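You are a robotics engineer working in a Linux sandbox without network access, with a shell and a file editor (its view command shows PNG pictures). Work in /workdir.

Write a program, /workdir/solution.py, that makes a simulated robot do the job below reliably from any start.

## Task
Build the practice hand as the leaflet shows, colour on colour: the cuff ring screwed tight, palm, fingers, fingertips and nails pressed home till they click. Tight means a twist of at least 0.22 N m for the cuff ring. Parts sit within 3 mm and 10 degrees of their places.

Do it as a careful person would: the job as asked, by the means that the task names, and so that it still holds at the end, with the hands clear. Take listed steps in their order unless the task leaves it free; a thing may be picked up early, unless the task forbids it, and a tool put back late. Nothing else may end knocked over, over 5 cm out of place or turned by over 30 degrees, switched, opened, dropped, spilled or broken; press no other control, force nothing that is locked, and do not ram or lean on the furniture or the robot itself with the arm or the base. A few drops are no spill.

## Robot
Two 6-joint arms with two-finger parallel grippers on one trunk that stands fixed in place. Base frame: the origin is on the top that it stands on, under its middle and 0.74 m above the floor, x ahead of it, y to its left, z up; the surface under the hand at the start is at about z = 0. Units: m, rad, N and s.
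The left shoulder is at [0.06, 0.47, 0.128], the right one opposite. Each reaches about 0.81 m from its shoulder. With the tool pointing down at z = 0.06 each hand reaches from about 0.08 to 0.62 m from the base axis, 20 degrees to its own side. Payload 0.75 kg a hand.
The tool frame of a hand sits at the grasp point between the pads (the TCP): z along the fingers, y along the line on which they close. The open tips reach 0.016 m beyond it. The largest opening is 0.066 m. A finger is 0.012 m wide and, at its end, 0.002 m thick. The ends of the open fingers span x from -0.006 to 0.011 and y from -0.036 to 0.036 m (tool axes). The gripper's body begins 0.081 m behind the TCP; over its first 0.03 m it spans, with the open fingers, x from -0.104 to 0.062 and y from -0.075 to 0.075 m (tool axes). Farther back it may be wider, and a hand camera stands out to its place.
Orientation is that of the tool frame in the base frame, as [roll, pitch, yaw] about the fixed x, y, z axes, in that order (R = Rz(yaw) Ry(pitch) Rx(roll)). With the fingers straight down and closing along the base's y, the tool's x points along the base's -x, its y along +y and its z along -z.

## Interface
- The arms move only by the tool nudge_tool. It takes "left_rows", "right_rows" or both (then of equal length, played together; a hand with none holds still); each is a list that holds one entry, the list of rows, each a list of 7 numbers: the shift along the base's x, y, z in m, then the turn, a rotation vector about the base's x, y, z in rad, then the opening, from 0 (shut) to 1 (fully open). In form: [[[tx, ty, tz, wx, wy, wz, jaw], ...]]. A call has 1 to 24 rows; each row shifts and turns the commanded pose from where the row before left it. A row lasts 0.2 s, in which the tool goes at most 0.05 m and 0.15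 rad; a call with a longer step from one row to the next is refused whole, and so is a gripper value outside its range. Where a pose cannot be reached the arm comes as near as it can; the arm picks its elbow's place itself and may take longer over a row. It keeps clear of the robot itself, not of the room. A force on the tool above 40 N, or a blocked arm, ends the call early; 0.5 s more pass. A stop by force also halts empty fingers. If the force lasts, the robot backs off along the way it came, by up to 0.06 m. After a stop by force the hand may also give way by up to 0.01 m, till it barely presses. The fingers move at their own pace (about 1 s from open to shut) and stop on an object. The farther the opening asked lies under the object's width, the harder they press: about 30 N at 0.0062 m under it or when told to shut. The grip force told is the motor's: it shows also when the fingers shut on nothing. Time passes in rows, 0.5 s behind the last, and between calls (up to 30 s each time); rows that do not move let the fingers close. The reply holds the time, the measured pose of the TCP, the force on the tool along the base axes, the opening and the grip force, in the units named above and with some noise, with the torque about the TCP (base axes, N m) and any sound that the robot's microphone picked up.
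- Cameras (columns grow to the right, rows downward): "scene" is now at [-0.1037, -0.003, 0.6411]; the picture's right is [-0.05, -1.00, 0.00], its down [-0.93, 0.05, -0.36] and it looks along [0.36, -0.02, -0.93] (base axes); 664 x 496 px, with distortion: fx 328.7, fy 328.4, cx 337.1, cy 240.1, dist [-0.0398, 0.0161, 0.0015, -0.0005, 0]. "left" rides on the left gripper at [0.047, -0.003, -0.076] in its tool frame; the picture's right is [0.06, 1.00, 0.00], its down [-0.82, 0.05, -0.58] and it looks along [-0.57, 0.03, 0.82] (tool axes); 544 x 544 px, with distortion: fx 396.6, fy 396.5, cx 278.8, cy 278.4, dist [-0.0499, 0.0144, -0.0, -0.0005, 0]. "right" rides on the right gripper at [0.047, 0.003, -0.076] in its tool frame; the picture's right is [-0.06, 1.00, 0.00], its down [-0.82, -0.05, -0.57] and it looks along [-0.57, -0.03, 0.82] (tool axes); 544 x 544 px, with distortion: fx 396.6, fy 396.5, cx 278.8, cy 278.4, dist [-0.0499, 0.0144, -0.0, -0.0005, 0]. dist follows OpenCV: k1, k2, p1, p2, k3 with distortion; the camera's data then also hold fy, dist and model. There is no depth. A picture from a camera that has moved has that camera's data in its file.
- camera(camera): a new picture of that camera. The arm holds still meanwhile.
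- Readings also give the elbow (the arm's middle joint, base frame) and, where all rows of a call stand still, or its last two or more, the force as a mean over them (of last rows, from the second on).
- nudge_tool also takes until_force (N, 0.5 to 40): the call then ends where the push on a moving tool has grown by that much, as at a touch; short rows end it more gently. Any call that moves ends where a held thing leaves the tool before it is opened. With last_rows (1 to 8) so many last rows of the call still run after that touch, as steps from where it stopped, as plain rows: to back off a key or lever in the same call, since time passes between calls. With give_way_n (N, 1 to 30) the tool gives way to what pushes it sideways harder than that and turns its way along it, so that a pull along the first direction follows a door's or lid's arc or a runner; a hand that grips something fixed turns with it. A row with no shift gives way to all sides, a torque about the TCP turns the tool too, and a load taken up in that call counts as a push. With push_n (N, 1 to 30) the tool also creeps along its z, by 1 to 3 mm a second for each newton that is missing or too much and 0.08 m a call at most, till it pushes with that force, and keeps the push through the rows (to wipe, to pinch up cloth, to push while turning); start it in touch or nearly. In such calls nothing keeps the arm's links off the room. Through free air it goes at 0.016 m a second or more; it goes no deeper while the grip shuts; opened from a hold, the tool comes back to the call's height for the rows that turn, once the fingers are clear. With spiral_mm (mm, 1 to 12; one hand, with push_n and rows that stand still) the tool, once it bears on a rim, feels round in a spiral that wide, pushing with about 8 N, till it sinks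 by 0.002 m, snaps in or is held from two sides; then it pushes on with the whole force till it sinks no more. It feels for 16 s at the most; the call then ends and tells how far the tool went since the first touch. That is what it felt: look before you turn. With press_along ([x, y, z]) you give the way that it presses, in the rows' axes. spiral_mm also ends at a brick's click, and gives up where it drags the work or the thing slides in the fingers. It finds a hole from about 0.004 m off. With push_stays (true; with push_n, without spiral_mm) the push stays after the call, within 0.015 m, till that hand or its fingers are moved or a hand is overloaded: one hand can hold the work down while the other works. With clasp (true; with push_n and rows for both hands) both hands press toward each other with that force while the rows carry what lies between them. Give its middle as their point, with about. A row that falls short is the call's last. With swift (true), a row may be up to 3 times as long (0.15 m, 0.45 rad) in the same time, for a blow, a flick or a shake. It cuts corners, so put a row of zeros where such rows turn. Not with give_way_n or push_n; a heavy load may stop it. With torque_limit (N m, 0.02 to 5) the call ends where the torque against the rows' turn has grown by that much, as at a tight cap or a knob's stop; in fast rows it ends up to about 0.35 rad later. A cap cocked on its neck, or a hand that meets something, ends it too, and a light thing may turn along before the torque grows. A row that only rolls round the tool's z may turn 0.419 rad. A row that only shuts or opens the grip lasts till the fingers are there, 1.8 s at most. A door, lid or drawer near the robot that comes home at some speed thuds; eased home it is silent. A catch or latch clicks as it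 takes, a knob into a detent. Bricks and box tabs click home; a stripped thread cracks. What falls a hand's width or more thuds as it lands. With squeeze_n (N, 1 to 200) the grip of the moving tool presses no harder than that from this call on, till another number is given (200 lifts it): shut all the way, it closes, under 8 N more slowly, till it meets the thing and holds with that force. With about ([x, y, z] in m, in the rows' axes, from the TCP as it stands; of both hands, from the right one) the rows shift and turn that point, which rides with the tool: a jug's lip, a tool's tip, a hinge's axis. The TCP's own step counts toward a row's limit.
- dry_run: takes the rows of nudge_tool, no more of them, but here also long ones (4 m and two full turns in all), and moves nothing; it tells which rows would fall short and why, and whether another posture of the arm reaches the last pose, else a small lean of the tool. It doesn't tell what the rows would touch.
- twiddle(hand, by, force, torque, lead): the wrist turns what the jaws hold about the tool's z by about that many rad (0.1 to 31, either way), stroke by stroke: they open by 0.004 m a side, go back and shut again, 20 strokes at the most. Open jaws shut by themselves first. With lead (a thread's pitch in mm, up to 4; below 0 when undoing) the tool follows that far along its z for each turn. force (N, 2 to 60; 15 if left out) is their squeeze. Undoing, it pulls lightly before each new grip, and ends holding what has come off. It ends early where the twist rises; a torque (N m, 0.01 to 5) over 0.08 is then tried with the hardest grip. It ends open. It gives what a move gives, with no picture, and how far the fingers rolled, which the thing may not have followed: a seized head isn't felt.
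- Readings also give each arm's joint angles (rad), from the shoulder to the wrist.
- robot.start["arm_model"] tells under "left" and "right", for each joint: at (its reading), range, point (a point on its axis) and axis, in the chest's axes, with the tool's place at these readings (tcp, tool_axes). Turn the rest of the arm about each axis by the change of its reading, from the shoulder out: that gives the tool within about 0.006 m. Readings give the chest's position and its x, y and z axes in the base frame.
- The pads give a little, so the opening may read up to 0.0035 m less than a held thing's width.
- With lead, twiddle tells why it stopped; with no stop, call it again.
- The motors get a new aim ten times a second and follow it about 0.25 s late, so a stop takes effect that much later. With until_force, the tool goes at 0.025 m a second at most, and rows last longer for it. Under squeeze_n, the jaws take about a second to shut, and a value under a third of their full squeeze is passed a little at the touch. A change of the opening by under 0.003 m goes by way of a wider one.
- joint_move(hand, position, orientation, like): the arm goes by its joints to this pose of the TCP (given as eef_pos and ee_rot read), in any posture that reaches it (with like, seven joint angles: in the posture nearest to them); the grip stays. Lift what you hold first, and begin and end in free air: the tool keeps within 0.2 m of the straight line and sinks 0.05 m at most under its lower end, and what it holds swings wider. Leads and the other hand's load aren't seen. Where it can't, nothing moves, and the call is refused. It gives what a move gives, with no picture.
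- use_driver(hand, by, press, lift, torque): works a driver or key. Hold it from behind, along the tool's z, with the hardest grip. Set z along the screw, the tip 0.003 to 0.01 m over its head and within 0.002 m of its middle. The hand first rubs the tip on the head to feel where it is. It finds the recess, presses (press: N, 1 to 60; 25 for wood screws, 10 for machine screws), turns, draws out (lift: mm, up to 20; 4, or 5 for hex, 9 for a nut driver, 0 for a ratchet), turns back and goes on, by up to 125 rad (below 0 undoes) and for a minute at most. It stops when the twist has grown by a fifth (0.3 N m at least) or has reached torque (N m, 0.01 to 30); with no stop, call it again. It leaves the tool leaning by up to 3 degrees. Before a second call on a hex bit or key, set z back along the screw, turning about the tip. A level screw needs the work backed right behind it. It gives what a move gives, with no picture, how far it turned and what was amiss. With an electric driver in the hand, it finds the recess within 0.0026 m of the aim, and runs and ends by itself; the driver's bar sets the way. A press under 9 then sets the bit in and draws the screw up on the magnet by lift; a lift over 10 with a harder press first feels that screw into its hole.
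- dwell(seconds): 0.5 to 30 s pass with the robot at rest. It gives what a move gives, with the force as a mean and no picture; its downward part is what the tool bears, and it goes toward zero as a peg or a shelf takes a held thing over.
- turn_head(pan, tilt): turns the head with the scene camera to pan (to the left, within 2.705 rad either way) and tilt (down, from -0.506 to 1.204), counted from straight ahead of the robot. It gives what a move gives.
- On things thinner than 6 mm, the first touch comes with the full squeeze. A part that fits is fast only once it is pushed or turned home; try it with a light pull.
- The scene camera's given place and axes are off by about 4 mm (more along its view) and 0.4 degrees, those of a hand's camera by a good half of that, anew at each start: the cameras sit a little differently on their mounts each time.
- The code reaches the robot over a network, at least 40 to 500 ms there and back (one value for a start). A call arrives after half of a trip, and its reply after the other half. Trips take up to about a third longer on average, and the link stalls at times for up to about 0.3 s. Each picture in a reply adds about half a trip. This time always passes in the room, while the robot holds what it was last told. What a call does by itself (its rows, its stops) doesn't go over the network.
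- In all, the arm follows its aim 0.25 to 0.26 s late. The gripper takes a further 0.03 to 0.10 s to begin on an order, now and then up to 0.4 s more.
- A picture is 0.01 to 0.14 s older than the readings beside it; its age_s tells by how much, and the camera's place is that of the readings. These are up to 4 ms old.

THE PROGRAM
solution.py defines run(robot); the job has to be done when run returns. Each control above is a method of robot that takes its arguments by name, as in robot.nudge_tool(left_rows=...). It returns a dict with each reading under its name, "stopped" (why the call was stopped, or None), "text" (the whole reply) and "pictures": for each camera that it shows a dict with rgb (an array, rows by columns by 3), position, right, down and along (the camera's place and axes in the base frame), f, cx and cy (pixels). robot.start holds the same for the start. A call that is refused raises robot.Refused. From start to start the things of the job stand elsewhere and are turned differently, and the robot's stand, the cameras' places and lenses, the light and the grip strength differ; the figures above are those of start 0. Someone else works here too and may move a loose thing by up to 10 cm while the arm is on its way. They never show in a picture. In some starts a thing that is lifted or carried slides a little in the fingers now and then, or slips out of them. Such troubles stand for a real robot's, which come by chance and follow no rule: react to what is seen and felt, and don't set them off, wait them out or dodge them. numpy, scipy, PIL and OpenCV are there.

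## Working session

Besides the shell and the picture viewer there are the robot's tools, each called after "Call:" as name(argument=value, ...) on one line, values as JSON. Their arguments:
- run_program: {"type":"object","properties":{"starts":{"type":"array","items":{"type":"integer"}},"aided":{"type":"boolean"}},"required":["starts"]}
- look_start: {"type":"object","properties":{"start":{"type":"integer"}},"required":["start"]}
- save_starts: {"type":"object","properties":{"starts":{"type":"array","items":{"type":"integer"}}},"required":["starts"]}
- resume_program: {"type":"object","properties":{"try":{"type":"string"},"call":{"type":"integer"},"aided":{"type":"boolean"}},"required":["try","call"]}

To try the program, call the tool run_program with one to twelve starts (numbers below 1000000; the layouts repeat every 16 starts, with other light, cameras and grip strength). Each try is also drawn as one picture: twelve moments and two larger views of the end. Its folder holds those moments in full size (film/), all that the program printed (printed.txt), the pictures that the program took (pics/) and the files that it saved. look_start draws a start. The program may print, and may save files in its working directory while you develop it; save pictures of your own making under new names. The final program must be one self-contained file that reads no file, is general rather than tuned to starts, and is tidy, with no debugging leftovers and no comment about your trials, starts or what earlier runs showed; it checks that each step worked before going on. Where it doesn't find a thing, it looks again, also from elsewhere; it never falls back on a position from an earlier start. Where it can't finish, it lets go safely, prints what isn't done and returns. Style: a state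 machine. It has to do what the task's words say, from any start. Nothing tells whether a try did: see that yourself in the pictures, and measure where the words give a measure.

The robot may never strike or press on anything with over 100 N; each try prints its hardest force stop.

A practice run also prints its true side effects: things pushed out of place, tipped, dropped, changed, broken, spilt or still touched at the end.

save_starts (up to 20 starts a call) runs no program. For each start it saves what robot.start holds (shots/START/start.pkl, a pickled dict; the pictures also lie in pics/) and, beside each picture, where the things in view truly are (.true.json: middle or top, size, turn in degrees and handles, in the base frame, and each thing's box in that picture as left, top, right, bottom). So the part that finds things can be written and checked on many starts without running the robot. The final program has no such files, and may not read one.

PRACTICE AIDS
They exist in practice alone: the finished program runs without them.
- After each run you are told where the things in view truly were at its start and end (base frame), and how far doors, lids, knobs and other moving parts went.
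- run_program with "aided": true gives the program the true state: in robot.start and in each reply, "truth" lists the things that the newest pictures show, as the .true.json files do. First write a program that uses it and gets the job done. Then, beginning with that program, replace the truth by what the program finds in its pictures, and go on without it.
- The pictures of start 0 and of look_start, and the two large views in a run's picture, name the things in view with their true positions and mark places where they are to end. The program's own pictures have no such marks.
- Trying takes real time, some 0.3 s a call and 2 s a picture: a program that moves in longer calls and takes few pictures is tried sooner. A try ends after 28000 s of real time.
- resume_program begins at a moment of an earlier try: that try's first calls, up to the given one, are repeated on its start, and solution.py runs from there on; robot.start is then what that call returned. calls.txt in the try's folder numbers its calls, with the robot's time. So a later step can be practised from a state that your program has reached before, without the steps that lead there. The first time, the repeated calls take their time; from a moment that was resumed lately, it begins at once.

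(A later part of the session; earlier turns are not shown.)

```bash
cd /workdir; cat src/h_find.py; cat dev.py; cat lg.py
```

```text
# ---------------------------------------------------------------- finding things

# The leaflet's dark prints: middle and half sizes (mm, from the middle of its lower edge), and darkness.
PRINTS = [(107, 46, 34, 34, 1.0), (-154, 217, 46, 21, 0.9), (-102, 50, 14, 30, 0.6), (-101, 19, 17, 8, 1.0),
          (-88, 287, 115, 10, 0.55), (50, 198, 38, 13, 0.5), (50, 231, 19, 11, 0.6), (-52, 193, 28, 9, 0.45),
          (-52, 226, 11, 14, 0.5), (152, 234, 14, 14, 0.5), (154, 195, 17, 8, 0.45)]


def find_leaflet(view):
    """The leaflet's pose, and how well its prints match there."""
    wide, high, lean = DIM["leaflet"]
    pitch = 8
    x, z = np.meshgrid(np.arange(-26, 27) * pitch, np.arange(pitch, high, pitch))
    dark = sum(d * ramp(1 - np.hypot((x - x0) / a, (z - z0) / b), pitch / b) for x0, z0, a, b, d in PRINTS)
    pattern = cv2.GaussianBlur(-dark.astype(np.float32), (0, 0), 0.8)
    K = np.array([[view.f[0], 0, view.centre[0]], [0, view.f[1], view.centre[1]], [0, 0, 1]])
    grey = view.rgb.mean(-1) + 20
    grey = grey / cv2.morphologyEx(grey, cv2.MORPH_CLOSE, np.ones((41, 41), np.uint8))
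    grey = cv2.undistort(cv2.GaussianBlur(grey - 1, (0, 0), 2), K, view.dist)

    def match(facing, distance):
        T = pose(-distance * level(facing), rot_z(facing + np.pi / 2) @ rot_x(-lean * DEG))
        strip = (inv(view.T) @ T)[:3][:, (0, 2, 3)] @ np.array([[pitch, 0, -100 * pitch], [0, pitch, pitch], [0, 0, 1000]])
        seen = cv2.warpPerspective(grey, K @ strip, (201, len(z)), flags=cv2.INTER_LINEAR | cv2.WARP_INVERSE_MAP)
        scores = cv2.matchTemplate(seen, pattern, cv2.TM_CCOEFF_NORMED)[0]
        return float(scores.max()), facing, distance, T @ pose([(scores.argmax() - 74) * pitch * MM, 0, 0])

    best = max((match(a, d) for a in np.arange(0, 360, 4) * DEG for d in np.arange(0.0, 0.7, 0.012)), key=lambda m: m[0])
    best = max((match(best[1] + a, best[2] + d) for a in np.arange(-4, 5) * DEG for d in np.arange(-6, 7) * 0.003),
               key=lambda m: m[0])
    return best[3], best[0]


CELL = 0.002
GROUND = np.stack(np.meshgrid(np.arange(-0.12, 0.62, CELL), np.arange(-0.62, 0.62, CELL), indexing="ij"), -1)


def from_above(view, image, z):
    points = np.concatenate([GROUND, np.full(GROUND.shape[:2] + (1,), z)], -1)
    uv = view.project(points.reshape(-1, 3)).reshape(GROUND.shape).astype(np.float32)
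    return cv2.remap(image.astype(np.float32), uv, None, cv2.INTER_LINEAR)


def find_slabs(view, world):
    """The poses of the base and of the two boards: dark shapes on the pale table, clear of the robot's feet."""
    dark = 2 * from_above(view, view.mask(DARK), 0.011) - 1
    for T, _, radius in furniture(world)[2:]:
        dark[norm(GROUND - T[:2, 3]) < 0.88 * radius] = -0.2
    patch = np.stack(np.meshgrid(*[np.arange(-78, 79) * CELL] * 2, indexing="ij"), -1)
    found = []
    for half, radius in [(np.array(DIM["board"][:2]) * MM / 2, 0)] * 2 + [(np.zeros(2), DIM["base"][0] * MM)]:
        def gap_to(points, turn):
            return outside(*np.moveaxis(np.abs(points @ rot_z(turn)[:2, :2]) - half, -1, 0)) - radius

        best = (-9,)
        for turn in np.arange(0, 180, 180 if radius else 4) * DEG:
            d = gap_to(patch, turn)
            inside, around = (d < 0) & (d > -0.03), (d > 0.002) & (d < 0.014)
            pattern = (inside / inside.sum() - around / around.sum()).astype(np.float32)
            scores = cv2.filter2D(dark, -1, pattern, borderType=cv2.BORDER_CONSTANT) / 2
            at = np.unravel_index(scores.argmax(), scores.shape)
            best = max(best, (scores[at], turn, at))
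        score, turn, at = best
        dark[gap_to(GROUND - GROUND[at], turn) < 0.002] = -1
        found.append((pose([*GROUND[at], 0], rot_z(turn)), score))
    return found


def tell_boards(view, poses):
    """The poses of the nail board and the finger board; the first is the one that has a side without pegs."""
    specks = cv2.morphologyEx(view.rgb.min(-1), cv2.MORPH_TOPHAT, np.ones((11, 11), np.uint8))
    specks = cv2.dilate(specks, np.ones((5, 5), np.uint8))
    pitch, row = DIM["finger board"]
    pegs = np.array([(k * pitch, row, 14) for k in range(-2, 3)]) * MM

    def dotted(T):
        u, v = np.clip(view.project(carry(T, pegs)), 0, view.size - 1).round().astype(int).T
        return np.median(specks[v, u])

    options = [(a @ pose(turn=rot_z(turn)), b) for a, b in (poses, poses[::-1]) for turn in (0, np.pi)]
    return min(options, key=lambda option: dotted(option[0]))


Blob = namedtuple("Blob", "pixels size length point")


def painted(view, things):
    """Where these things cover the picture."""
    return Drawing(view, things).ranks > 0 if things else np.zeros(view.size[::-1], bool)


def find_blobs(view, known):
    """Colourful patches on the table that no known thing explains: with their sizes in metres."""
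    _, strength, light = traits(view.rgb)
    thin = cv2.morphologyEx(light, cv2.MORPH_BLACKHAT, np.ones((9, 9), np.uint8)) > 0.25
    mask = (view.mask(SKIN) > 0.5) | (strength > np.where(thin, 0.16, 0.28)) & (light > 0.06)
    explained = cv2.dilate(painted(view, known).astype(np.uint8), np.ones((5, 5), np.uint8))
    mask = cv2.morphologyEx((mask & (explained == 0)).astype(np.uint8), cv2.MORPH_OPEN, np.ones((2, 2), np.uint8))
    count, labels, stats, middles = cv2.connectedComponentsWithStats(mask)
    blobs = []
    for k in np.nonzero(stats[1:, 4] >= 12)[0] + 1:
        point = view.on_plane(middles[k], 0.02)[0]
        grain = carry(inv(view.T), point)[2] / view.f[0]
        size = np.sqrt(stats[k, 4]) * grain
        if 0.008 < size < 0.12 and -0.1 < point[0] < 0.58 and abs(point[1]) < 0.52:
            blob = (labels == k).astype(np.uint8)
            around = cv2.dilate(blob, np.ones((13, 13), np.uint8)) > cv2.dilate(blob, np.ones((5, 5), np.uint8))
            if np.percentile(strength[around], 65) < 0.55 * np.median(strength[blob > 0]):
                pixels = np.argwhere(blob)[:, ::-1].astype(np.int32)
                blobs.append(Blob(pixels, size, 2 * cv2.minEnclosingCircle(pixels)[1] * grain, point))
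    return blobs


Guess = namedtuple("Guess", "score name T evidence")
SPINS = np.arange(8) * 45 * DEG
SMALLEST = dict(wrist=0.027, ring=0.009, palm=0.045, finger=0.012, tip=0.012, nail=0.008)    # of a part's blob


@lru_cache(None)
def rests_of(name):
    """The turns in which a part can rest, by kind of rest; those of one kind look nearly alike."""
    shape, kind = shape_of(name), kind_of(name)
    facets = ConvexHull(shape.points).equations

    def lying(side):
        way = level(side)
        reach = -(facets[:, :3] @ shape.middle + facets[:, 3]) / np.maximum(facets[:, :3] @ way, 1e-6)
        up = -facets[reach.argmin(), :3]
        across = np.cross(up, UP) / norm(np.cross(up, UP))
        return np.array([np.cross(across, up), across, up])

    headings = rot_z(np.arange(0, 360, 15) * DEG)
    if kind == "ring":
        return [[np.eye(3)]]
    if kind == "base":
        return [list(rot_z(SPINS))]
    if kind in ("palm", "nail"):
        flat = [[turn @ lying(side)] for side in (-np.pi / 2, np.pi / 2) for turn in headings]
        return flat + [[turn] for turn in headings if kind == "palm"]
    rolls = [lying(side) for side in SPINS]
    return [list(rot_z(SPINS))] + [[turn @ roll for roll in rolls] for turn in headings]


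def ground_under(world, point):
    """The height of the board, of the base's plate or of the table."""
    for name in ("nail board", "finger board", "base"):
        if name in world.things:
            block = world[name].shape.blocks[0]
            x, y = np.abs(carry(inv(world[name].place), point)[:2]) - block[3:5] + block[6]
            if outside(x, y) < block[6]:
                return 2 * block[5]
    return 0.0


def resting(world, view, shape, turn, pixel):
    """The pose in which a part so turned rests with its middle behind this pixel."""
    high = -((shape.points - shape.middle) @ turn[2]).min()
    ground = ground_under(world, view.on_plane(pixel, high + DIM["board"][2] * MM)[0])
    return pose(view.on_plane(pixel, high + ground)[0] - turn @ shape.middle, turn)


def overlap(view, bodies, body):
    """How well the body's colours cover the same in the picture, and stop at its outline."""
    drawing = Drawing(view, bodies)
    owner, stuff = drawing.body[drawing.ranks], drawing.stuff[drawing.ranks]
    own = owner == bodies.index(body)
    near = (cv2.dilate(own.astype(np.uint8), np.ones((25, 25), np.uint8)) > 0) & (own | (stuff != SKIN)) & (stuff != JAW)
    shares = []
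    for kinds in ((SKIN,), (RED, YELLOW, GREEN, BLUE, PURPLE), (GOLD,)):
        drawn = {kind: (own & (stuff == kind))[near] for kind in kinds}
        pairs = [(is_kind, view.mask(kind)[near]) for kind, is_kind in drawn.items() if is_kind.any()]
        if pairs:
            shares.append(sum(seen[is_kind].sum() for is_kind, seen in pairs)
                          / sum(np.maximum(is_kind, seen).sum() for is_kind, seen in pairs))
    return np.mean(shares) if shares else 0.0


def try_poses(view, around, name, poses, shape=None):
    """Fits a part to the picture from each of these poses."""
    guesses = []
    for T in poses:
        upright = tilt_of(T) < 0.2
        thing = Body(shape or shape_of(name), T)
        spread = [0.008, 0.008, 0.0015] + ([1 * DEG, 1 * DEG, 20 * DEG] if upright else [12 * DEG] * 3)
        fit(view, around + [thing], [view.carrier, thing], covariance([1e-6] * 6 + spread), (9, 6, 4, 3, 2, 2))
        score = thing.match * (thing.seen > 15)
        guesses.append(Guess(score + 0.3 * overlap(view, around + [thing], thing), name, thing.T,
                             (thing.match - 0.35) * thing.seen))
    return guesses


def recognise(world, view, around, blob, names):
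    """Which of the named parts the blob is and how it rests, or None."""
    pixel, rough = blob.pixels.mean(0), []
    area = np.zeros(view.size[::-1], np.uint8)
    area[tuple(blob.pixels.T[::-1])] = 1
    area = cv2.dilate(area, np.ones((7, 7), np.uint8)) > 0
    for name in names:
        shape, (colour, _, kind) = shape_of(name), name.rpartition(" ")
        length = (shape.high - shape.low).max()
        mark = PAINT[colour] if colour else GOLD if kind == "ring" else SKIN
        if blob.size < SMALLEST[kind] or blob.size > 1.7 * length or view.mask(mark)[area].sum() < 8:
            continue
        reach = int(25 + 0.5 * abs(length - blob.length) * np.sqrt(len(blob.pixels)) / blob.size)
        for turns in rests_of(name):
            thing = Body(shape, resting(world, view, shape, turns[0], pixel))
            shift, score = slide(view, around + [thing], [thing], min(reach, 100))
            rough.append((score, name, [resting(world, view, shape, turn, pixel + shift) for turn in turns]))
    rough.sort(key=lambda entry: -entry[0])
    tried = [entry for k, entry in enumerate(rough) if k < 3 or k < 60 and len(entry[2]) > 1 and tilt_of(entry[2][0]) < 0.2]
    guesses = [guess for score, name, poses in tried if score > 0.5 * rough[0][0]
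               for guess in try_poses(view, around, name, poses)]
    return max(guesses, key=lambda guess: guess.score, default=None)


def respin(world, view, thing):
    """The thing's pose if the picture shows it turned about its own axis, else None."""
    middle = pose(thing.shape.middle * (1, 1, 0))
    poses = thing.place @ middle @ pose(turn=rot_z(SPINS)) @ inv(middle)
    guesses = try_poses(view, world.backdrop(view, [thing]), thing.name, poses, thing.shape)
    as_thought = [guess.evidence for guess in guesses if norm(gap(guess.T, thing.place)[3:]) < 12 * DEG]
    best = max(guesses, key=lambda guess: guess.evidence)
    return best.T if best.evidence > max(as_thought + [10]) + 3 else None


def recheck(world, view, thing, spread):
    """Looks at a loose part whose spin may be mistaken. Whether it shows, and whether the spin was right."""
    shows, turned = world.look(view, [thing]), None
    if thing.kind in ("base", "wrist", "finger", "tip") and world.riders(thing) == [thing] and thing.on is None:
        turned = respin(world, view, thing)
    if turned is None or norm(carry(turned, thing.shape.middle) - thing.middle) > 0.01:
        return shows, True
    spin = heading((inv(thing.place) @ turned)[:3, 0])
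    middle = pose(thing.shape.middle * (1, 1, 0))
    world.put(thing.name, thing.T @ middle @ pose(turn=rot_z(spin)) @ inv(middle), spread)
    return world.look(view, [thing]), False


# Spreads of a held part's pose, along and about the tool's axes.
GRIPPED = np.array([0.0006, 0.001, 0.0006, 2 * DEG, 2 * DEG, 2 * DEG])
PINCHED = np.array([0.0006, 0.0015, 0.0008, 3 * DEG, 2 * DEG, 4 * DEG])      # a nail, which the jaws may turn a little
CREPT = np.array([0.0005, 0.0001, 0.0005, 0.3 * DEG, 1.2 * DEG, 0.5 * DEG])
OFFERED = np.array([0.001] * 3 + [0.5 * DEG, 2 * DEG, 0.5 * DEG])      # as the other hand sees it
SLID = np.array([0.003, 0.0006, 0.003, 5 * DEG, 7 * DEG, 7 * DEG])
PADS = np.array([PAD_MIDDLE, 0.0, 0.009])


def about_pads(T, spread):
    lever = np.eye(6)
    lever[:3, 3:] = np.cross(np.eye(3), T[:3, 3] - PADS).T
    return lever @ covariance(spread) @ lever.T


def slid_pose(world, view, thing):
    """The pose of a held part if it clearly sits otherwise in the jaws than thought, else None.
    A nail has too few clear edges to tell that, so there its colours must bear it out."""
    around, axis, across = world.backdrop(view, [thing]), thing.T[:3, 2], np.array([0.0, 1.0, 0.0])
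    nail = thing.kind == "nail"

    def tried(drop, turn, spread, reaches):
        body = Body(thing.shape, pose(PADS - drop * axis, rot(turn * DEG)) @ pose(-PADS) @ thing.T, thing.on)
        loose, prior = [thing.on, body], block_diag(1e-12 * np.eye(6), about_pads(body.T, spread))
        starts = [thing.on.T, body.T]
        line_up(view, around + [body], loose, prior, [body])
        fit(view, around + [body], loose, prior, reaches, starts)
        spin = abs(gap(body.T, thing.T)[3:] @ axis) / DEG
        return body.match * (body.seen > 8) + (overlap(view, around + [body], body) if nail else -0.005 * spin), body.T

    as_thought = tried(0, np.zeros(3), CREPT + (PINCHED if nail else GRIPPED / 2), (8, 6, 4, 3, 2, 2))[0]
    if as_thought > (1.15 if nail else 0.76):
        return None
    if nail:
        starts = [(drop * MM, angle * across) for drop in (0, 4, 8) for angle in (0, -12, 12, -28, 28)]
    else:
        starts = [(0, way * turn) for way in (-1, 1) for turn in (9 * np.cross(axis, across), 12 * axis)]
        starts += [(0, way * angle * across) for way in (-1, 1) for angle in (10, 20, 35, 50)[:2 if as_thought > 0.5 else 4]]
        starts += [(drop * np.ptp(thing.shape.points[:, 2]), np.zeros(3)) for drop in (0, 0.16)]
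    score, T = max((tried(*start, SLID * (0.55 if nail else 1), (14, 9, 6, 4, 3, 2, 2)[nail:]) for start in starts),
                   key=lambda entry: entry[0])
    return T if score > (max(as_thought + 0.35, 1.0) if nail else max(as_thought + 0.04, thing.least_match)) else None
"""loads the src pieces into one namespace, with development helpers"""
import glob,pickle,json,os,sys,time
def _load():
    g=globals()
    if not os.path.exists('/workdir/src/a_size.py'): g['DIM']=json.load(open('/workdir/dim.json'))
    for f in sorted(glob.glob('/workdir/src/[a-z]_*.py')): exec(compile(open(f).read(),f,'exec'),g)
_load()
np.set_printoptions(precision=2,suppress=True,linewidth=220)
from PIL import Image
U=np.array([1e3]*3+[57.3]*3)
def overlay(view,bodies,r=None,centre=None,size=400,label='',flip=True):
    d=Drawing(view,bodies); e=d.edges(2.5)
    im=np.clip(view.rgb,0,255).astype(np.uint8)
    if centre is None: centre=view.size/2
    if r is None: r=view.size.max()/2
    s=size/(2*r); M=np.array([[s,0,size/2-s*centre[0]],[0,s,size/2-s*centre[1]]])
    if flip: M=np.array([[-s,0,size/2+s*centre[0]],[0,-s,size/2+s*centre[1]]])
    im=cv2.warpAffine(im,M,(size,size),flags=cv2.INTER_CUBIC)
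    if e is not None and len(e['uv']):
        off,sc=find_edges(view,e,2)
        for uv,o,c in zip(e['uv']@M[:,:2].T+M[:,2],off,sc):
            cv2.circle(im,tuple(int(x) for x in np.round(uv*4)),3,(0,255,0) if c>.15 and abs(o)<1 else (255,0,255),-1,cv2.LINE_AA,2)
    cv2.putText(im,label,(2,12),0,0.42,(255,255,0),1,cv2.LINE_AA)
    return im
def grid(ims,out='/workdir/v/m.png',cols=5):
    ims=list(ims); cols=min(cols,len(ims)); ims+= [np.zeros_like(ims[0])]*(-len(ims)%cols)
    Image.fromarray(np.vstack([np.hstack(ims[i:i+cols]) for i in range(0,len(ims),cols)])).save(out)
def myname(n):
    for k in ('base','wrist','ring','palm'):
        if k in n: return k
    if 'board' in n or n=='leaflet': return n
    return n.split('-')[0].split()[0]+(' nail' if 'nail' in n else ' tip' if 'tip' in n else ' finger')
def true_pose(t):
    s=shape_of(myname(t['name'])); R=rot_z(t['yaw']*DEG); m=s.middle.copy(); m[2]=0
    return pose(np.r_[t['centre'][:2],t['foot_top_z'][0]+(0.006 if 'nail tip' in t['name'] else 0)]-R@m,R)
def layout(start):
    T={}
    for f in glob.glob(f'/workdir/shots/{start%16}/pics/*.true.json'):
        d=json.load(open(f)); T.update({myname(x['name']):x for x in (d if isinstance(d,list) else d['things'])})
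    return T
class Tap:
    """stands in for the robot: counts calls, keeps truth and prints unusual text"""
    def __init__(s,robot): s.r=robot; s.start=robot.start; s.Refused=robot.Refused; s.n=0; s.pics=0; s.truth={}; s.note(robot.start); s.clock=0
    def note(s,r): s.now={myname(t['name']):t for t in r.get('truth',[])}; s.truth.update({myname(t['name']):t for t in r.get('truth',[])}); s.clock=r.get('clock',getattr(s,'clock',0))
    def __getattr__(s,k):
        def f(**kw):
            if s.n>s.__dict__.get('limit',1e9): raise Stop()
            r=getattr(s.r,k)(**kw); s.n+=1; s.pics+=k=='camera'; s.note(r)
            extra=[l for l in r['text'].split('\n') if l and not l.startswith(('clock','left_','right_','chest','head pan','left joints allow','right joints allow','picture','The picture','stops so far'))]
            if k not in('camera',) and extra: print('   [%d %s]'%(s.n,k),*dict.fromkeys(x.replace('; the commanded pose is now the measured one','; RESET') for x in extra))
            return r
        return f
class Fixed:
    def __init__(s): s.T=np.eye(4)
def shot(s): return pickle.load(open(f'/workdir/shots/{s}/start.pkl','rb'))
def scene_view(pic): return View(pic,Fixed(),camera_pose(pic))
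class Dummy:
    def __init__(s,start): s.start=start
def keep(view):
    """a view, frozen, small enough to store"""
    import copy
    v=copy.copy(view); v.masks={}; v.carrier=Fixed(); v.carrier.T=view.carrier.T.copy(); v.rgb=np.clip(view.rgb*200,0,65535).astype(np.uint16); return v
def thaw(v):
    v.rgb=v.rgb.astype(np.float32)/200 if v.rgb.dtype==np.uint16 else v.rgb; return v
def lying_pose(t,roll=0.):
    n=myname(t['name']); s=shape_of(n); R=rot_z(t['yaw']*DEG)@rot_x(t['tilt']*DEG)@rot_z(roll*(n!='palm'))
    return pose(np.array(t['centre'])-R@s.middle,R)
def quiet(): sys.stdout=open('log.txt','w',buffering=1)
Fixed.chain=lambda s:[s]
Fixed.place=property(lambda s:s.T)
def errors(w,truth):
    out=[]
    for n,t in w.things.items():
        if n in truth and n!='leaflet':
            x=truth[n]; e=(t.middle-x['centre'])*1e3; dy=wrap(heading(t.place[:3,0])-x['yaw']*DEG)/DEG*(n!='ring')
            if x['tilt']>30: dy=0
            out.append((n,e.round(1).tolist(),round(float(dy)),round(tilt_of(t.place)/DEG-x['tilt'])))
    return out
def spy():
    """logs looks and keeps small overlays"""
    look=World.look
    def wrapped(w,view,subjects=(),**k):
        t0=time.time(); arm=view.carrier; before=arm.T; rel=[inv(arm.T)@s.place for s in subjects]
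        ok=look(w,view,subjects,**k)
        if subjects:
            print('  look %d %s %s'%(w.robot.n,arm.side[0],'ok' if ok else 'FAIL'),*['|%s m%.2f n%d d%s'%(s.name,s.match,s.seen,np.round(gap(s.place,arm.T@x)*U,1).tolist()) for s,x in zip(subjects,rel)])
            s=subjects[-1]; d=norm(s.middle-view.T[:3,3]); r=float(np.clip(396*.75*norm(s.shape.high-s.shape.low)/d,110,280))
            m=[(b,b.mute,b.match,b.seen) for b in list(w.things.values())]
            for b in subjects: b.mute=False
            im=overlay(view,w.in_sight(view)+[arm.jaws],r=r,centre=view.project(s.middle)[0],size=380,label='%d %s %s'%(w.robot.n,s.name,'' if ok else 'FAIL'))
            Image.fromarray(im).save('o_%04d.jpg'%w.robot.n,quality=88)
        return ok
    World.look=wrapped
    g=globals(); rec=g['recognise']; rs=g['respin']
    def recognise(w,view,around,blob,names):
        t0=time.time(); x=rec(w,view,around,blob,names); print('  recognise',w.robot.n,blob.point,'%.3f'%blob.size,x and (x.name,round(float(x.score),2),round(tilt_of(x.T)/DEG)),'%.1fs'%(time.time()-t0)); return x
    def respin(w,view,thing):
        x=rs(w,view,thing)
        if x is not None: print('  RESPIN',w.robot.n,thing.name,gap(x,thing.place)*U)
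        return x
    g['recognise']=recognise; g['respin']=respin
    sp=g['slid_pose']
    def slid_pose(w,view,thing):
        x=sp(w,view,thing)
        if x is not None: print('  SLID',w.robot.n,thing.name,(gap(x,thing.T)*U).round(1).tolist())
        return x
    g['slid_pose']=slid_pose
def dump(w,name):
    r=w.robot; hold=[w,w.head]+w.arms
    for x in hold: x.robot=None
    pickle.dump((w,r.n,r.truth),open(name,'wb'))
    for x in hold: x.robot=r
def sheet(run,first=0,count=24,cols=6,size=300,pick=None):
    F=sorted(glob.glob(f'/workdir/runs/{run}*/o_*.jpg')); F=[f for f in F if (int(f[-8:-4]) in pick if pick else int(f[-8:-4])>=first)][:count]
    grid([np.array(Image.open(f).resize((size,size),Image.LANCZOS)) for f in F],cols=cols)
def trace():
    """logs the states and the details of inserting"""
    g=globals()
    for st in State:
        n=st.name.lower()
        if hasattr(Job,n):
            def wrap_(fn,n):
                def f(job):
                    h=job.handling; t0=time.time()
                    print('#%d %s %s %s'%(job.world.robot.n,n.upper(),job.task,desc(h.move) if h and n in('approach','carry') else ''))
                    if n in('choose',): checkpoint(job)
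                    return fn(job)
                return f
            setattr(Job,n,wrap_(getattr(Job,n),n))
    def after(cls,n,text):
        fn=getattr(cls,n)
        def f(s,*a,**k):
            r=fn(s,*a,**k); t=text(s,r,*a)
            if t: print('   ',n,t)
            return r
        setattr(cls,n,f)
    def off(h): return '%d off %s F %s w%.1f'%(h.world.robot.n,np.round(gap(inv(h.goal)@h.thing.place,np.eye(4))*U,1).tolist(),h.arm.force.round().tolist(),h.arm.width*1e3)
    for n in ('lower','press','draw_out'): after(Handling,n,lambda h,r,*a:off(h))
    after(Handling,'lift',lambda h,r:'%s in hand %s w%.1f'%(r,np.round(gap(h.thing.T,inv(h.move.hold.pose))*U,1).tolist(),h.arm.width*1e3))
    after(Arm,'settle',lambda a,r,T,p,*_:'%d %s'%(a.robot.n,np.round((carry(a.T,p)-carry(T,p))*1e3,1).tolist()))
    after(Arm,'roll',lambda a,r,x,*_:'%d %s by %.0f q6 %.0f Tz %.2f F %s z %.1f'%(a.robot.n,r,x/DEG,a.q[5]/DEG,a.torque[2],a.force.round().tolist(),a.T[2,3]*1e3))
    def pushed(a,r,*_):
        h=JOB[0].handling
        return h and a.held and '%s lag %s'%(off(h),np.round((a.aim-a.q-lag_of(a.q)[0]-a.bias)/DEG,1).tolist())
    after(Arm,'push',pushed)
    after(Arm,'grip',lambda a,r,x:x==0 and '%d w%.1f f%.0f'%(a.robot.n,a.width*1e3,a.reply[a.side+'_gripper_force']))
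    after(Handling,'touch_ground',lambda h,r:'%s low %.1f'%(np.round(gap(h.thing.place,h.arm.T@inv(h.move.hold.pose))*U,1).tolist(),carry(h.arm.T,jaw_points(.02))[:,2].min()*1e3))
    after(Turning,'screw',lambda s,r,*a:'%.0f %s %s'%(r[0]/DEG,r[1],truth_of(s.world,'ring','base')))
    after(Turning,'move_base',lambda s,r,goal:'left %s %s'%(gap(goal,s.world['base'].place)*U,truth_of(s.world,'base')))
    after(Handling,'let_go',lambda h,r:true_off(h.world,h.thing.name))
    after(Survey,'run',lambda s,r,*a:'missing %s bad %s'%(s.missing(),[e for e in errors(s.world,s.world.robot.truth) if norm(e[1])>7 or abs(e[2])>8 or abs(e[3])>8]))
def truth_of(w,*names): return [(n,t['centre'],t['yaw'],t['tilt'],t['foot_top_z']) for n in names for t in [w.robot.truth.get(n)] if t]
def true_off(w,n):
    T=w.robot.truth
    if n not in T or 'base' not in T: return 'no truth'
    return 'TRUE %s %s tilt %s'%(n,np.round(gap(inv(true_pose(T['base'])@goal_of(n))@true_pose(T[n]),np.eye(4))*U)[[0,1,2,5]].tolist(),T[n]['tilt'])
def desc(m):
    R=m.hold.pose[:3,:3]; return '%s %.1f L%d b%d%s'%(m.arm.side[0],m.cost,round(np.arccos(np.clip(-R[2,2],-1,1))/DEG)*(1 if R[2,0]<1e-6 else -1),round(heading(-R[:,1])/DEG+90)%360,'' if m.final else ' ->(%.2f,%.2f)'%tuple(m.goal[:2,3]))
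def checkpoint(job,kind='cp',more=()):
    w=job.world; r=w.robot; hold=[w,w.head]+w.arms; bodies=list(w.things.values())+[a.jaws for a in w.arms]; shapes=[b.shape for b in bodies]
    for x in hold: x.robot=None
    for b in bodies: b.shape=None
    try: pickle.dump((job,r.n,r.truth,*more),open('%s_%04d.pkl'%(kind,r.n),'wb'))
    finally:
        for x in hold: x.robot=r
        for b,s in zip(bodies,shapes): b.shape=s
def revive(w):
    w.dress(); w.__dict__.setdefault('ghosts',{})
    for a in w.arms: a.jaws.shape=jaws_shape(a.width)
    return w
def snaps(job):
    """keeps the state before each hand picture"""
    picture=Arm.picture
    def f(arm):
        v=picture(arm); r=job.world.robot; checkpoint(job,'sn',(arm.side,r.now,sys._getframe(1).f_code.co_name)); return v
    Arm.picture=f
def snap(run,n):
    from ts import pic
    run=glob.glob(f'/workdir/runs/{run}')[0]; job,n,_,side,now,who=pickle.load(open(f'{run}/sn_{n:04d}.pkl','rb')); w=revive(job.world); a=w.arms[side=='right']
    w.robot=Dummy(None); w.robot.n=n; w.robot.truth=now
    return job,w,View(pic(run,n,''),a,a.eye),now,who
def restore(robot,run,n):
    job,n,truth=pickle.load(open(glob.glob(f'/workdir/runs/{run}*/cp_{n:04d}.pkl')[0],'rb')); w=job.world; r=Tap(robot); r.n=n; r.truth=truth
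    for x in [w,w.head]+w.arms: x.robot=r
    revive(w); job.__dict__.setdefault('last',None); job.__dict__.setdefault('owed',0); return job
class Stop(Exception): pass
JOB=[None]
def drive(robot,resume=None,until=None,calls=4000,choose=None):
    """runs the job with logging; until: a part after which to stop"""
    import traceback
    quiet(); spy(); trace(); t0=time.time(); msg=''
    job=restore(robot,*resume) if resume else Job(Tap(robot)); r=job.world.robot; r.limit=r.n+calls; snaps(job); JOB[0]=job
    Job.choose0=choose or Job.choose
    Job.choose=lambda s:(_ for _ in ()).throw(Stop()) if until and all(s.world.is_seated(n) for n in until) else Job.choose0(s)
    if resume: Job.ready=lambda s: State.CHOOSE
    try: job.run()
    except Stop: msg='stopped'
    except Exception as e: traceback.print_exc(file=sys.stdout); msg=repr(e)
    sys.stdout=sys.__stdout__
    print(msg,'seated',sum(job.world.is_seated(n) for n in PARTS),'owed',job.world.clicks_owed,'tight',job.tight,dict(job.setbacks),r.n,'calls',round(time.time()-t0),'s')
"""lg.py RUN [from to] [-v]: a compact view of a log"""
import sys,re,glob
a=[x for x in sys.argv[1:] if x[0]!='-']; v='-v' in sys.argv; b='-b' in sys.argv
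lo,hi=(int(a[1]),int(a[2])) if len(a)>2 else (0,99999); n=0
for l in open(glob.glob(f'/workdir/runs/{a[0]}/log.txt')[0]):
    m=re.match(r'(?:#|  look |  recognise |  RESPIN |  SLID |   \[|    (?:settle|lower|press|draw_out|roll|push|grip) )(\d+)',l)
    if m: n=int(m.group(1))
    if not lo<=n<=hi: continue
    l=re.sub(r' ?stops so far: \d+, the hardest at \d+ N','',l.rstrip())
    if re.match(r'   \[\d+ \w+\]$',l): continue
    if not v:
        if re.match(r'#\d+ (CHOOSE|GRASP|CARRY|PUT|LET_GO|SURVEY)|  recognise|    roll|    settle|    screw|    press|    push|    grip|.* is in place|   \[\d+ nudge_tool\] heard: snap$',l): continue
        if l.startswith('  look') and ('FAIL' not in l or b): continue
        if l.startswith('    run missing [] bad []'): continue
        if b and re.match(r'    (lower|draw_out|lift True|move_base)',l): continue
        if l.startswith('  look'): l=l.split(' d[')[0]
    print(re.sub(r'-0\.0\b|(?<=\d)\.0\b',lambda m:'0' if m.group(0)[0]=='-' else '',l).replace(', ',',').replace('; the commanded pose is now the measured one','')[:170])
```

```bash
cd /workdir; cat src/e_world.py; cat src/f_space.py
```

```text
# ---------------------------------------------------------------- what is where

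# Spreads of a pose: three of its place, three of its turn.
STANDING = np.array([0.006, 0.006, 0.0002, 0.15 * DEG, 0.15 * DEG, 4 * DEG])
LYING = np.array([0.006, 0.006, 0.0012, 5 * DEG, 5 * DEG, 5 * DEG])
SEATED = np.array([0.0002, 0.0002, 0.0002, 0.3 * DEG, 0.3 * DEG, 1.5 * DEG])
UNCLICKED = np.array([0.0004, 0.0004, 0.0015, 2 * DEG, 2 * DEG, 2 * DEG])
CAMERA_ERROR = np.array([0.0001] * 3 + [0.05 * DEG] * 3)
GOOD_MATCH = 0.5
STEPS = [["wrist"], ["ring"], ["palm"]] + [[f"{colour} {kind}" for colour in COLOURS] for kind in ("finger", "tip", "nail")]
PARTS = [name for step in STEPS for name in step]
CLICKING = PARTS[2:]


@lru_cache(None)
def shape_of(name, covered=()):
    colour, _, kind = name.rpartition(" ")
    if kind == "leaflet":
        return leaflet_shape()
    if kind == "board":
        return board_shape(colour == "nail")
    if colour:
        return dict(finger=finger_shape, tip=tip_shape, nail=nail_shape)[kind](colour, covered)
    return dict(base=base_shape, wrist=wrist_shape, ring=ring_shape, palm=palm_shape)[kind](covered)


def seat_of(name):
    """The part that this one goes on, and its pose there."""
    colour, _, kind = name.rpartition(" ")
    if kind == "wrist":
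        return "base", pose([0, 0, DIM["base"][3] * MM])
    if kind == "ring":
        return "base", pose([0, 0, 0.019])
    if kind == "palm":
        return "wrist", pose(np.array([-0.65, 0, DIM["wrist"][8] + 0.25]) * MM)
    if kind == "finger":
        x, z, _ = DIM[colour + " stub"]
        return "palm", pose(np.array([x, 0, z + 0.2]) * MM)
    if kind == "tip":
        x, z = DIM[colour + " finger"][2:]
        return colour + " finger", pose(np.array([x, 0, z]) * MM)
    _, _, z, _, _, y = DIM[colour + " tip"]
    return colour + " tip", pose(np.array([0, -y, z]) * MM)


def slot_of(k):
    """The pose of a nail in one of the board's slots."""
    pitch, row, top = DIM["nail board"]
    return pose(np.array([(k - 2) * pitch, row, top]) * MM)


class Thing(Body):
    def __init__(self, name, T=None, on=None):
        super().__init__(shape_of(name), T, on)
        self.name = name
        self.colour, _, self.kind = name.rpartition(" ")

    @staticmethod
    def sway():
        return np.eye(6)

    @property
    def least_match(self):
        """The jaws shade what they hold, and a board has few clear edges."""
        return 0.42 if isinstance(self.on, Arm) else dict(board=0.33, base=0.6).get(self.kind, GOOD_MATCH)

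    def shows(self, view, bodies):
        """Whether the last fit has found it. The gloss on a nail blurs its edges, so there its colour counts too."""
        hue = 0.4 * coverage(view, bodies, self, PAINT[self.colour]) if self.kind == "nail" else 0
        return self.seen >= 8 and self.match + hue >= self.least_match


class Head:
    """The scene camera. T is its true pose, as far as the things found with the hands' cameras tell."""

    def __init__(self, robot):
        self.robot, self.T = robot, camera_pose(robot.start["pictures"]["scene"])

    @property
    def place(self):
        return self.T

    def picture(self):
        return View(self.robot.camera(camera="scene")["pictures"]["scene"], self, np.eye(4))


class World:
    """The things found so far. The arms also keep clear of strangers (posts where something stands that is not
    known yet) and of ghosts (the places on the hand of parts that have gone missing from there)."""

    def __init__(self, robot):
        self.robot, self.belief, self.ears, self.things, self.strangers = robot, Belief(), Ears(), {}, []
        self.arms, self.head = [Arm(robot, side, self.belief, self.ears) for side in ("left", "right")], Head(robot)
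        self.table, self.base_home, self.ghosts = None, None, {}

    def __getitem__(self, name):
        return self.things[name]

    def put(self, name, T, spread, on=None):
        thing = self.things.setdefault(name, Thing(name))
        thing.T, thing.on = T, on
        self.ghosts.pop(name, None)
        self.belief.reset(thing, spread)
        self.dress()
        return thing

    def forget(self, thing):
        self.ghosts.update({other.name: blocks_of(other.shape, other.place) for other in self.riders(thing)
                            if thing.name in PARTS and self.is_seated(thing.name)})
        for other in self.riders(thing):
            del self.things[other.name]
            self.belief.drop(other)
        self.dress()

    def riders(self, thing):
        """The thing and all that is on it."""
        return [other for other in self.things.values() if thing in other.chain()]

    def dress(self):
        """Leaves out of each shape the pegs and tabs that are hidden in another thing."""
        for thing in self.things.values():
            hidden = [other.name for other in self.things.values() if other.on is thing]
            thing.shape = shape_of(thing.name, tuple(hidden + ["tab"] * (thing.kind == "nail" and isinstance(thing.on, Thing))))

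    def is_seated(self, name):
        return name in self.things and getattr(self[name].on, "name", None) == seat_of(name)[0]

    @property
    def clicks_owed(self):
        """How many of the parts that have been put on are not clicked home, by what was heard."""
        return sum(map(self.is_seated, CLICKING)) - self.ears.holding

    def is_fast(self, thing):
        """Whether the thing is part of the hand and nothing of that has been heard to come loose."""
        return thing.name in PARTS and self.is_seated(thing.name) and self.is_seated("palm") and self.clicks_owed <= 0

    def find_jaws(self, arm):
        """Measures where the camera sits between the jaws. Their inner edges mislead, so many guesses are tried."""
        view, jaws, fits = arm.picture(), arm.jaws, []
        prior = covariance([1e-6] * 6 + [0.004] * 6)
        for guess in product((-3, 0, 3), (-3, 0, 3), (-8, -4, 0, 4, 8)):
            jaws.T = pose(arm.eye[:3, :3] @ guess * MM)
            fit(view, [jaws], [arm, jaws], prior, (12, 9, 6, 4, 3, 2), [arm.T, np.eye(4)])
            fits.append((jaws.match, jaws.T))
        match, T = max(fits, key=lambda found: found[0])
        if match > 0.3:
            arm.eye = inv(T) @ arm.eye
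        jaws.T, jaws.mute = np.eye(4), True

    def in_sight(self, view, farthest=0.45):
        seen = []
        for thing in self.things.values():
            x = carry(inv(view.T), thing.middle)
            radius = norm(thing.shape.high - thing.shape.low) / 2
            if np.abs(x[:2]).max() < radius + 0.72 * x[2] + 0.02 and norm(x) < farthest + radius:
                seen.append(thing)
        return seen

    def backdrop(self, view, leave_out=()):
        """What the view shows, as bodies that only hide others."""
        bodies = [thing for thing in self.in_sight(view) if thing not in leave_out] + [view.carrier.jaws]
        for body in bodies:
            body.mute = True
        return bodies

    def look(self, view, subjects=(), alone=False):
        """Learns from a hand's picture, or alone from the subjects and what is joined to them.
        False, with nothing learnt, if a subject does not show as it should."""
        arm, bodies, roots = view.carrier, self.backdrop(view), [subject.chain()[-1] for subject in subjects]
        things = [thing for thing in bodies[:-1] if not alone or thing.chain()[-1] in roots]
        if any(subject not in things for subject in subjects):
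            return False
        loose = list(dict.fromkeys([arm] + [link for thing in things for link in thing.chain()]))
        G = self.belief.map(loose)
        prior = G @ self.belief.P @ G.T + covariance(np.r_[CAMERA_ERROR, np.full(len(G) - 6, 1e-5)])
        starts = [thing.T for thing in loose]
        for subject in subjects:
            subject.mute = False
        left = line_up(view, bodies, loose, prior, subjects)
        reach = min(2.5 * max((blur(view, loose, left, subject) for subject in subjects), default=0), 24)
        if reach > 9:
            _, left = fit(view, bodies, loose, prior, (reach, 0.7 * reach, 0.5 * reach), starts)
        for thing in things:
            in_other_hand = isinstance(thing.chain()[-1], Arm) and thing.chain()[-1] is not arm
            thing.mute = thing not in subjects and (
                thing.kind == "leaflet" or in_other_hand or blur(view, loose, left, thing) > 7)
        fit(view, bodies, loose, prior, (8, 5, 3), starts)
        for thing in things:
            thing.mute = thing not in subjects and thing.match < GOOD_MATCH
        step, posterior = fit(view, bodies, loose, prior, (2.5, 2), starts)
        shows = [subject.shows(view, bodies) for subject in subjects]
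        for thing, T in zip(loose, starts):
            thing.T = T
        if not all(shows):
            return False
        self.belief.learn(G, prior, step, posterior)
        return True

    def doubt(self, thing, other):
        """The things that carry these two, their covariance, and how the one's origin moves against the other."""
        loose = list(dict.fromkeys(thing.chain() + other.chain()))
        G = self.belief.map(loose)
        moved = np.array([[(t in thing.chain()) - (t in other.chain())] for t in loose])
        return G, G @ self.belief.P @ G.T + 1e-12 * np.eye(len(G)), sway_of(loose, thing.place[None, :3, 3], moved)[0]

    def touch(self, thing, other, error, spread):
        """Learns from a touch that the thing is lower against the other than thought, by so much."""
        G, prior, J = self.doubt(thing, other)
        gain = prior @ J[2] / (J[2] @ prior @ J[2] + spread ** 2)
        self.belief.learn(G, prior, -gain * error, prior - np.outer(gain, J[2] @ prior))


def pixel_sway(view, loose, thing, point):
    """How a point of the thing moves in the picture as the loose things do."""
    uv = view.project(np.r_[[point], point + 1e-4 * np.eye(3)])
    moved = np.array([[(other in thing.chain()) - (k == 0)] for k, other in enumerate(loose)])
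    return (uv[1:] - uv[0]).T / 1e-4 @ sway_of(loose, point[None], moved)[0, :3]


def widest(J, prior):
    return np.sqrt(np.linalg.eigvalsh(J @ prior @ J.T)[-1])


def blur(view, loose, prior, thing):
    """By how many pixels the ends of the thing may be off."""
    ends = carry(thing.place, thing.shape.middle + np.outer((-0.4, 0.4), thing.shape.high - thing.shape.low))
    return max(widest(pixel_sway(view, loose, thing, end), prior) for end in ends)


def line_up(view, bodies, loose, prior, subjects):
    """A first, coarse step: each subject that may be far off is slid onto its colours. Gives the doubt left."""
    starts, step = [thing.T for thing in loose], np.zeros(len(prior))
    for subject in subjects:
        J = pixel_sway(view, loose, subject, subject.middle)
        if widest(J, prior) > 3.5:
            shift, score = slide(view, bodies, [subject], int(min(3 * widest(J, prior) + 4, 90)))
            if score > 0.35:
                gain = prior @ J.T @ np.linalg.inv(J @ prior @ J.T + 2.0 ** 2 * np.eye(2))
                step, prior = step + gain @ shift, prior - gain @ J @ prior
                for k, thing in enumerate(loose):
                    thing.T = nudged(starts[k], step[6 * k:6 * k + 6])
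    return prior
# ---------------------------------------------------------------- keeping clear

PLENTY = 0.03           # room beyond this is not measured
WIDE_BERTH = 0.016      # the room kept while travelling
PARKED = np.array([0.0, -0.3, 1.5, 0.0, 1.8, 0.0])
TIGHTEST = -0.003       # the margins may be used up by this much where there is no other way


def packed(x0, x1, y0, y1, z0, z1, radius=16):
    """Balls (middle, radius) that fill a box."""
    axes = [np.linspace(a + 0.8 * radius, b - 0.8 * radius, int(np.ceil((b - a) / (1.7 * radius))))
            for a, b in ((x0, x1), (y0, y1), (z0, z1))]
    middles = np.stack(np.meshgrid(*axes), -1).reshape(-1, 3)
    return np.c_[middles, np.full(len(middles), radius)] * MM


GRIPPER = np.r_[packed(-30, 26, -75, 75, -111, -84), np.array([(52, 0, -83, 12)]) * MM,
                packed(-102, -50, -24, 24, -136, -88), packed(-60, -20, -20, 20, -150, -110, 24),
                np.array([(0, 0, z, 36) for z in (-130, -160, -195)]) * MM]


def shut_jaw():
    table, points = np.array(DIM["jaw"]), []
    for z in (15.6, 10, 4, -3, -10, -19, -29, -40, -52, -66):
        x0, x1, inner, outer = (np.interp(-z, -table[:, 0], column) for column in table.T[1:])
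        points += [(x, y, z) for x in (x0, (x0 + x1) / 2, x1) for y in (inner, outer)]
    return np.array(points) * MM


SHUT_JAW = shut_jaw()


def jaw_points(width):
    """Points all over both jaws, for one opening or many."""
    points = SHUT_JAW + np.asarray(width)[..., None, None] * (0, 0.5, 0)
    return np.concatenate([points, points * (1, -1, 1)], -2)


def limb_balls(joints):
    """Middles and radii of balls along the upper arm and the forearm."""
    shoulder, elbow, wrist = (joints[..., k, None, :] for k in (0, 2, 3))
    up, out = np.array([0.55, 0.75, 1.0])[:, None], np.arange(1, 8)[:, None] / 8
    return (np.concatenate([shoulder + up * (elbow - shoulder), elbow + out * (wrist - elbow)], -2),
            np.array([45, 45, 62, 50, 36, 36, 38, 40, 38, 40]) * MM)


def from_segment(points, a, b):
    t = np.clip(((points - a) * (b - a)).sum(-1) / ((b - a) ** 2).sum(-1), 0, 1)
    return norm(points - a - t[..., None] * (b - a))


def blocks_of(shape, T):
    return [(T @ pose(block[:3]), block[3:6], block[6]) for block in shape.blocks]


def post(x, y, radius, low, high):
    return pose([x, y, (low + high) / 2]), (radius, radius, (high - low) / 2), radius


class Obstacles:
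    """Blocks with rounded upright edges, each given by its pose, half sizes and that radius."""

    def __init__(self, blocks):
        T = np.array([block[0] for block in blocks])
        half, self.radius = np.array([block[1] for block in blocks]), np.array([block[2] for block in blocks])
        self.turn, self.core = T[:, :3, :3], half - self.radius[:, None] * (1, 1, 0)
        self.origin = np.einsum("ki,kij->kj", T[:, :3, 3], self.turn)
        extent = np.einsum("kij,kj->ki", np.abs(self.turn), half)
        self.low, self.high = T[:, :3, 3] - extent, T[:, :3, 3] + extent

    def room(self, points, radii, plenty=PLENTY):
        """For each set of balls, the least gap to a block."""
        reach = np.max(radii) + plenty
        near = (points.min(1)[:, None] - reach < self.high) & (points.max(1)[:, None] + reach > self.low)
        room, pairs = np.full(len(points), plenty), np.argwhere(near.all(-1))
        for start in range(0, len(pairs), 1000):
            n, k = pairs[start:start + 1000].T
            x, y, z = np.moveaxis(np.abs(points[n] @ self.turn[k] - self.origin[k, None]) - self.core[k, None], -1, 0)
            flat = outside(x, y) - self.radius[k, None]
            np.minimum.at(room, n, (outside(flat, z) - radii).min(1))
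        return room

    def hand_room(self, T, widths):
        room = self.room(carry(T, GRIPPER[:, :3]), GRIPPER[:, 3] + 0.004)
        for width in widths:
            room = np.minimum(room, self.room(carry(T, jaw_points(width)), 0.001))
        return room


def outside(a, b):
    return np.sqrt(np.maximum(a, 0) ** 2 + np.maximum(b, 0) ** 2) + np.minimum(np.maximum(a, b), 0)


def furniture(world):
    """The table, the camera's pole and the arms' feet, with the margin that the robot itself keeps."""
    blocks = [(pose([0.2, 0, -0.1]), (2, 2, 0.1), 0), (pose([-0.06, 0, 0.25], rot_y(-19 * DEG)), (0.034, 0.034, 0.42), 0.034),
              post(0, 0, 0.062, 0, 0.05), post(0.006, 0, 0.044, 0, 0.1)]
    for arm in world.arms:
        x, y, _ = arm.shoulder
        blocks += [post(x, y, 0.12, 0, 0.09), post(x, y, 0.085, 0, 0.175),
                   (pose([x - 0.12, y, 0.04]), (0.09, 0.085, 0.04), 0.01)]
    return blocks


class Space(Obstacles):
    """The room that one arm has, with what it holds, among all but the things left out.
    Unless it is to move at once, the other arm will be parked by then."""

    def __init__(self, world, arm, leave_out=(), more=(), load=None, at_once=False):
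        self.arm, self.load = arm, None
        blocks = furniture(world) + list(more) + world.strangers + sum(world.ghosts.values(), [])
        for thing in world.things.values():
            if thing not in leave_out and arm not in thing.chain():
                blocks += blocks_of(thing.shape, thing.place)
        for other in world.arms:
            if other is not arm:
                T, joints, _ = links(other.shoulder, other.q + other.offsets if at_once else PARKED)
                balls = np.r_[np.column_stack(limb_balls(joints)), np.c_[carry(T, GRIPPER[:, :3]), GRIPPER[:, 3]],
                              [np.r_[carry(T, (0, 0, -0.035)), 0.055]]]
                blocks += [post(x, y, r, z - r, z + r) for x, y, z, r in balls]
        super().__init__(blocks)
        if load is not None:
            points = carry(load.T, load.shape.points)
            self.load = points[np.unique(np.round(points / 0.008), axis=0, return_index=True)[1]]

    def room_at(self, q, widths):
        """The room at each of these joint readings, with the jaws open by each of the widths."""
        arm = self.arm
        T, joints, _ = links(arm.shoulder, q + arm.offsets)
        T = T @ arm.flange
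        middles, radii = limb_balls(joints)
        room = np.minimum(self.hand_room(T, widths), self.room(middles, radii + 0.004))
        if self.load is not None:
            room = np.minimum(room, self.room(carry(T, self.load), 0.001))
        balls, radii = carry(T, GRIPPER[:-3, :3]), GRIPPER[:-3, 3]
        shoulder, elbow, wrist = (joints[:, k, None] for k in (0, 2, 3))
        own = np.minimum(from_segment(balls, shoulder, elbow) - 0.045, from_segment(balls, elbow, wrist) - 0.036)
        return np.min([room, 3 * (own - radii).min(1)] + [sweep(q, refused) - 0.012 for refused in arm.refusals], 0)

    def strain(self, poses, widths):
        """How awkward each way is: it leads through the poses in the first axis. Infinite if there is none."""
        shape = poses[0].shape[:-2]
        widths = np.array([np.broadcast_to(width, shape).ravel() for width in widths])
        q = self.arm.joints_at(np.reshape(poses, (len(poses), -1, 4, 4)))
        free = leeway(q).min(0)
        room = np.where((free > -0.02) & (np.ptp(q, axis=0).max(-1) < 1.2), PLENTY, -1)
        for stage in q:
            left = room > TIGHTEST
            if left.any():
                room[left] = np.minimum(room[left], self.room_at(stage[left], widths[:, left]))
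        cost = (pinch(room) + 1.5 * np.clip(1 - free / 0.25, 0, 1) ** 2 + 12 * np.clip(0.75 - free / 0.08, 0, 1)
                + 0.4 * np.sin(np.nan_to_num(q[0, :, 3])) ** 2)
        return cost.reshape(shape)

    def free_roll(self, T):
        """The ends of the longest roll that the open hand can make at this pose, as joint readings, or None."""
        q = np.tile(self.arm.joints_at(T), (59, 1))
        q[:, 5] = np.linspace(-2.9, 2.9, len(q))
        if leeway(q).min() < 0.02:
            return None
        blocked = np.flatnonzero(np.r_[True, self.room_at(q, [OPENING]) < 0.003, True])
        k = np.diff(blocked).argmax()
        return q[[blocked[k], blocked[k + 1] - 2]] if np.diff(blocked)[k] > 6 else None

    def clear(self, a, b, width, ends=()):
        """Whether the way from a to b keeps a wide berth, or a narrower one near the tight ends."""
        q = np.linspace(a, b, int(sweep(a, b) / 0.014) + 2)
        needed = np.full(len(q), WIDE_BERTH)
        for end, room in ends:
            needed = np.minimum(needed, room - 0.002 + 0.08 * sweep(q, end))
        return (self.room_at(q, [width]) >= needed).all()

    def way_out(self, q, width):
        """Joint readings along the best straight way from a tight place into the open, never getting tighter."""
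        T, far = self.arm.pose_at(q), np.arange(0, 0.1, 0.005)
        ways = np.array([UP, UP - T[:3, 2], -T[:3, 2]] + [UP + 0.4 * level(a) for a in np.arange(6) * 60 * DEG])
        paths = self.arm.joints_at(shifted(T, far[:, None] * (ways / norm(ways)[:, None])[:, None]))
        room = self.room_at(np.nan_to_num(paths).reshape(-1, 6), [width]).reshape(len(ways), -1)
        room = np.minimum(room, 0.75 * WIDE_BERTH)
        fine = (room > room[:, :1] - 0.001) & (leeway(paths) > -0.05) & (np.abs(paths - q).max(-1) < 0.8)
        merit = np.where(np.cumprod(fine, 1), room - 0.03 * far, -1)
        way, end = np.unravel_index(merit.argmax(), merit.shape)
        return list(paths[way, end:0:-5][::-1])

    def route(self, start, goal, width):
        """Joint readings that lead from start to goal round everything, or None."""
        leaving, arriving = self.way_out(start, width), self.way_out(goal, width)[::-1] + [goal]
        between = self.open_route(([start] + leaving)[-1], arriving[0], width)
        return between and leaving + between + arriving[1:]

    def open_route(self, start, goal, width):
        ends = list(zip((start, goal), self.room_at(np.array([start, goal]), [width])))
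        if self.clear(start, goal, width, ends):
            return [goal]
        random, nodes = np.random.default_rng(0), []
        for q in (start, goal):
            T = self.arm.pose_at(q)
            nodes += [self.arm.joints_at(shifted(T, far * (share * UP - (1 - share) * T[:3, 2])))
                      for far in (0.03, 0.07, 0.12, 0.2) for share in (0, 0.5, 1)]
            nodes += [np.r_[q[0], lift, elbow, q[3:]] for lift, elbow in ((-0.5, 1.7), (-0.1, 1.2), (-0.8, 1.5))]
        for count in (30, 150):
            nodes = np.array(nodes)
            nodes = nodes[leeway(nodes) > 0]
            a, b = nodes[random.integers(len(nodes), size=(2, count))]
            nodes = np.r_[nodes, a + random.random((count, 6)) * (b - a) + random.normal(size=(count, 6)) * 0.12]
            nodes = nodes[leeway(nodes) > 0]
            path = self.search(np.r_[[start, goal], nodes[self.room_at(nodes, [width]) > 0.3 * WIDE_BERTH]], width, ends)
            if path:
                return path
        return None

    def search(self, nodes, width, ends):
        """The shortest way from the first node to the second; links are checked only once they are wanted."""
        lengths, checked = sweep(nodes[:, None], nodes) + 0.08, set()
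        for _ in range(250):
            before = dijkstra(lengths, indices=1, return_predecessors=True)[1]
            if before[0] < 0:
                break
            path = [0]
            while path[-1] != 1:
                path.append(before[path[-1]])
            for a, b in zip(path, path[1:]):
                if (a, b) not in checked and not self.clear(nodes[a], nodes[b], width, ends):
                    lengths[a, b] = lengths[b, a] = np.inf
                    break
                checked.add((a, b))
            else:
                return list(nodes[path[1:]])
        return None


def pinch(room):
    cost = 3 * np.clip(1 - room / 0.007, 0, 1) ** 2 + 0.4 * np.clip(1 - room / 0.02, 0, 1)
    return np.where(room > TIGHTEST, cost + 10 * np.minimum(room, 0) / TIGHTEST, np.inf)


def sweep(a, b):
    """Roughly how far the hand's farthest point goes between two sets of joint angles."""
    return norm((a - b) * (0.55, 0.55, 0.45, 0.2, 0.22, 0.11))
```

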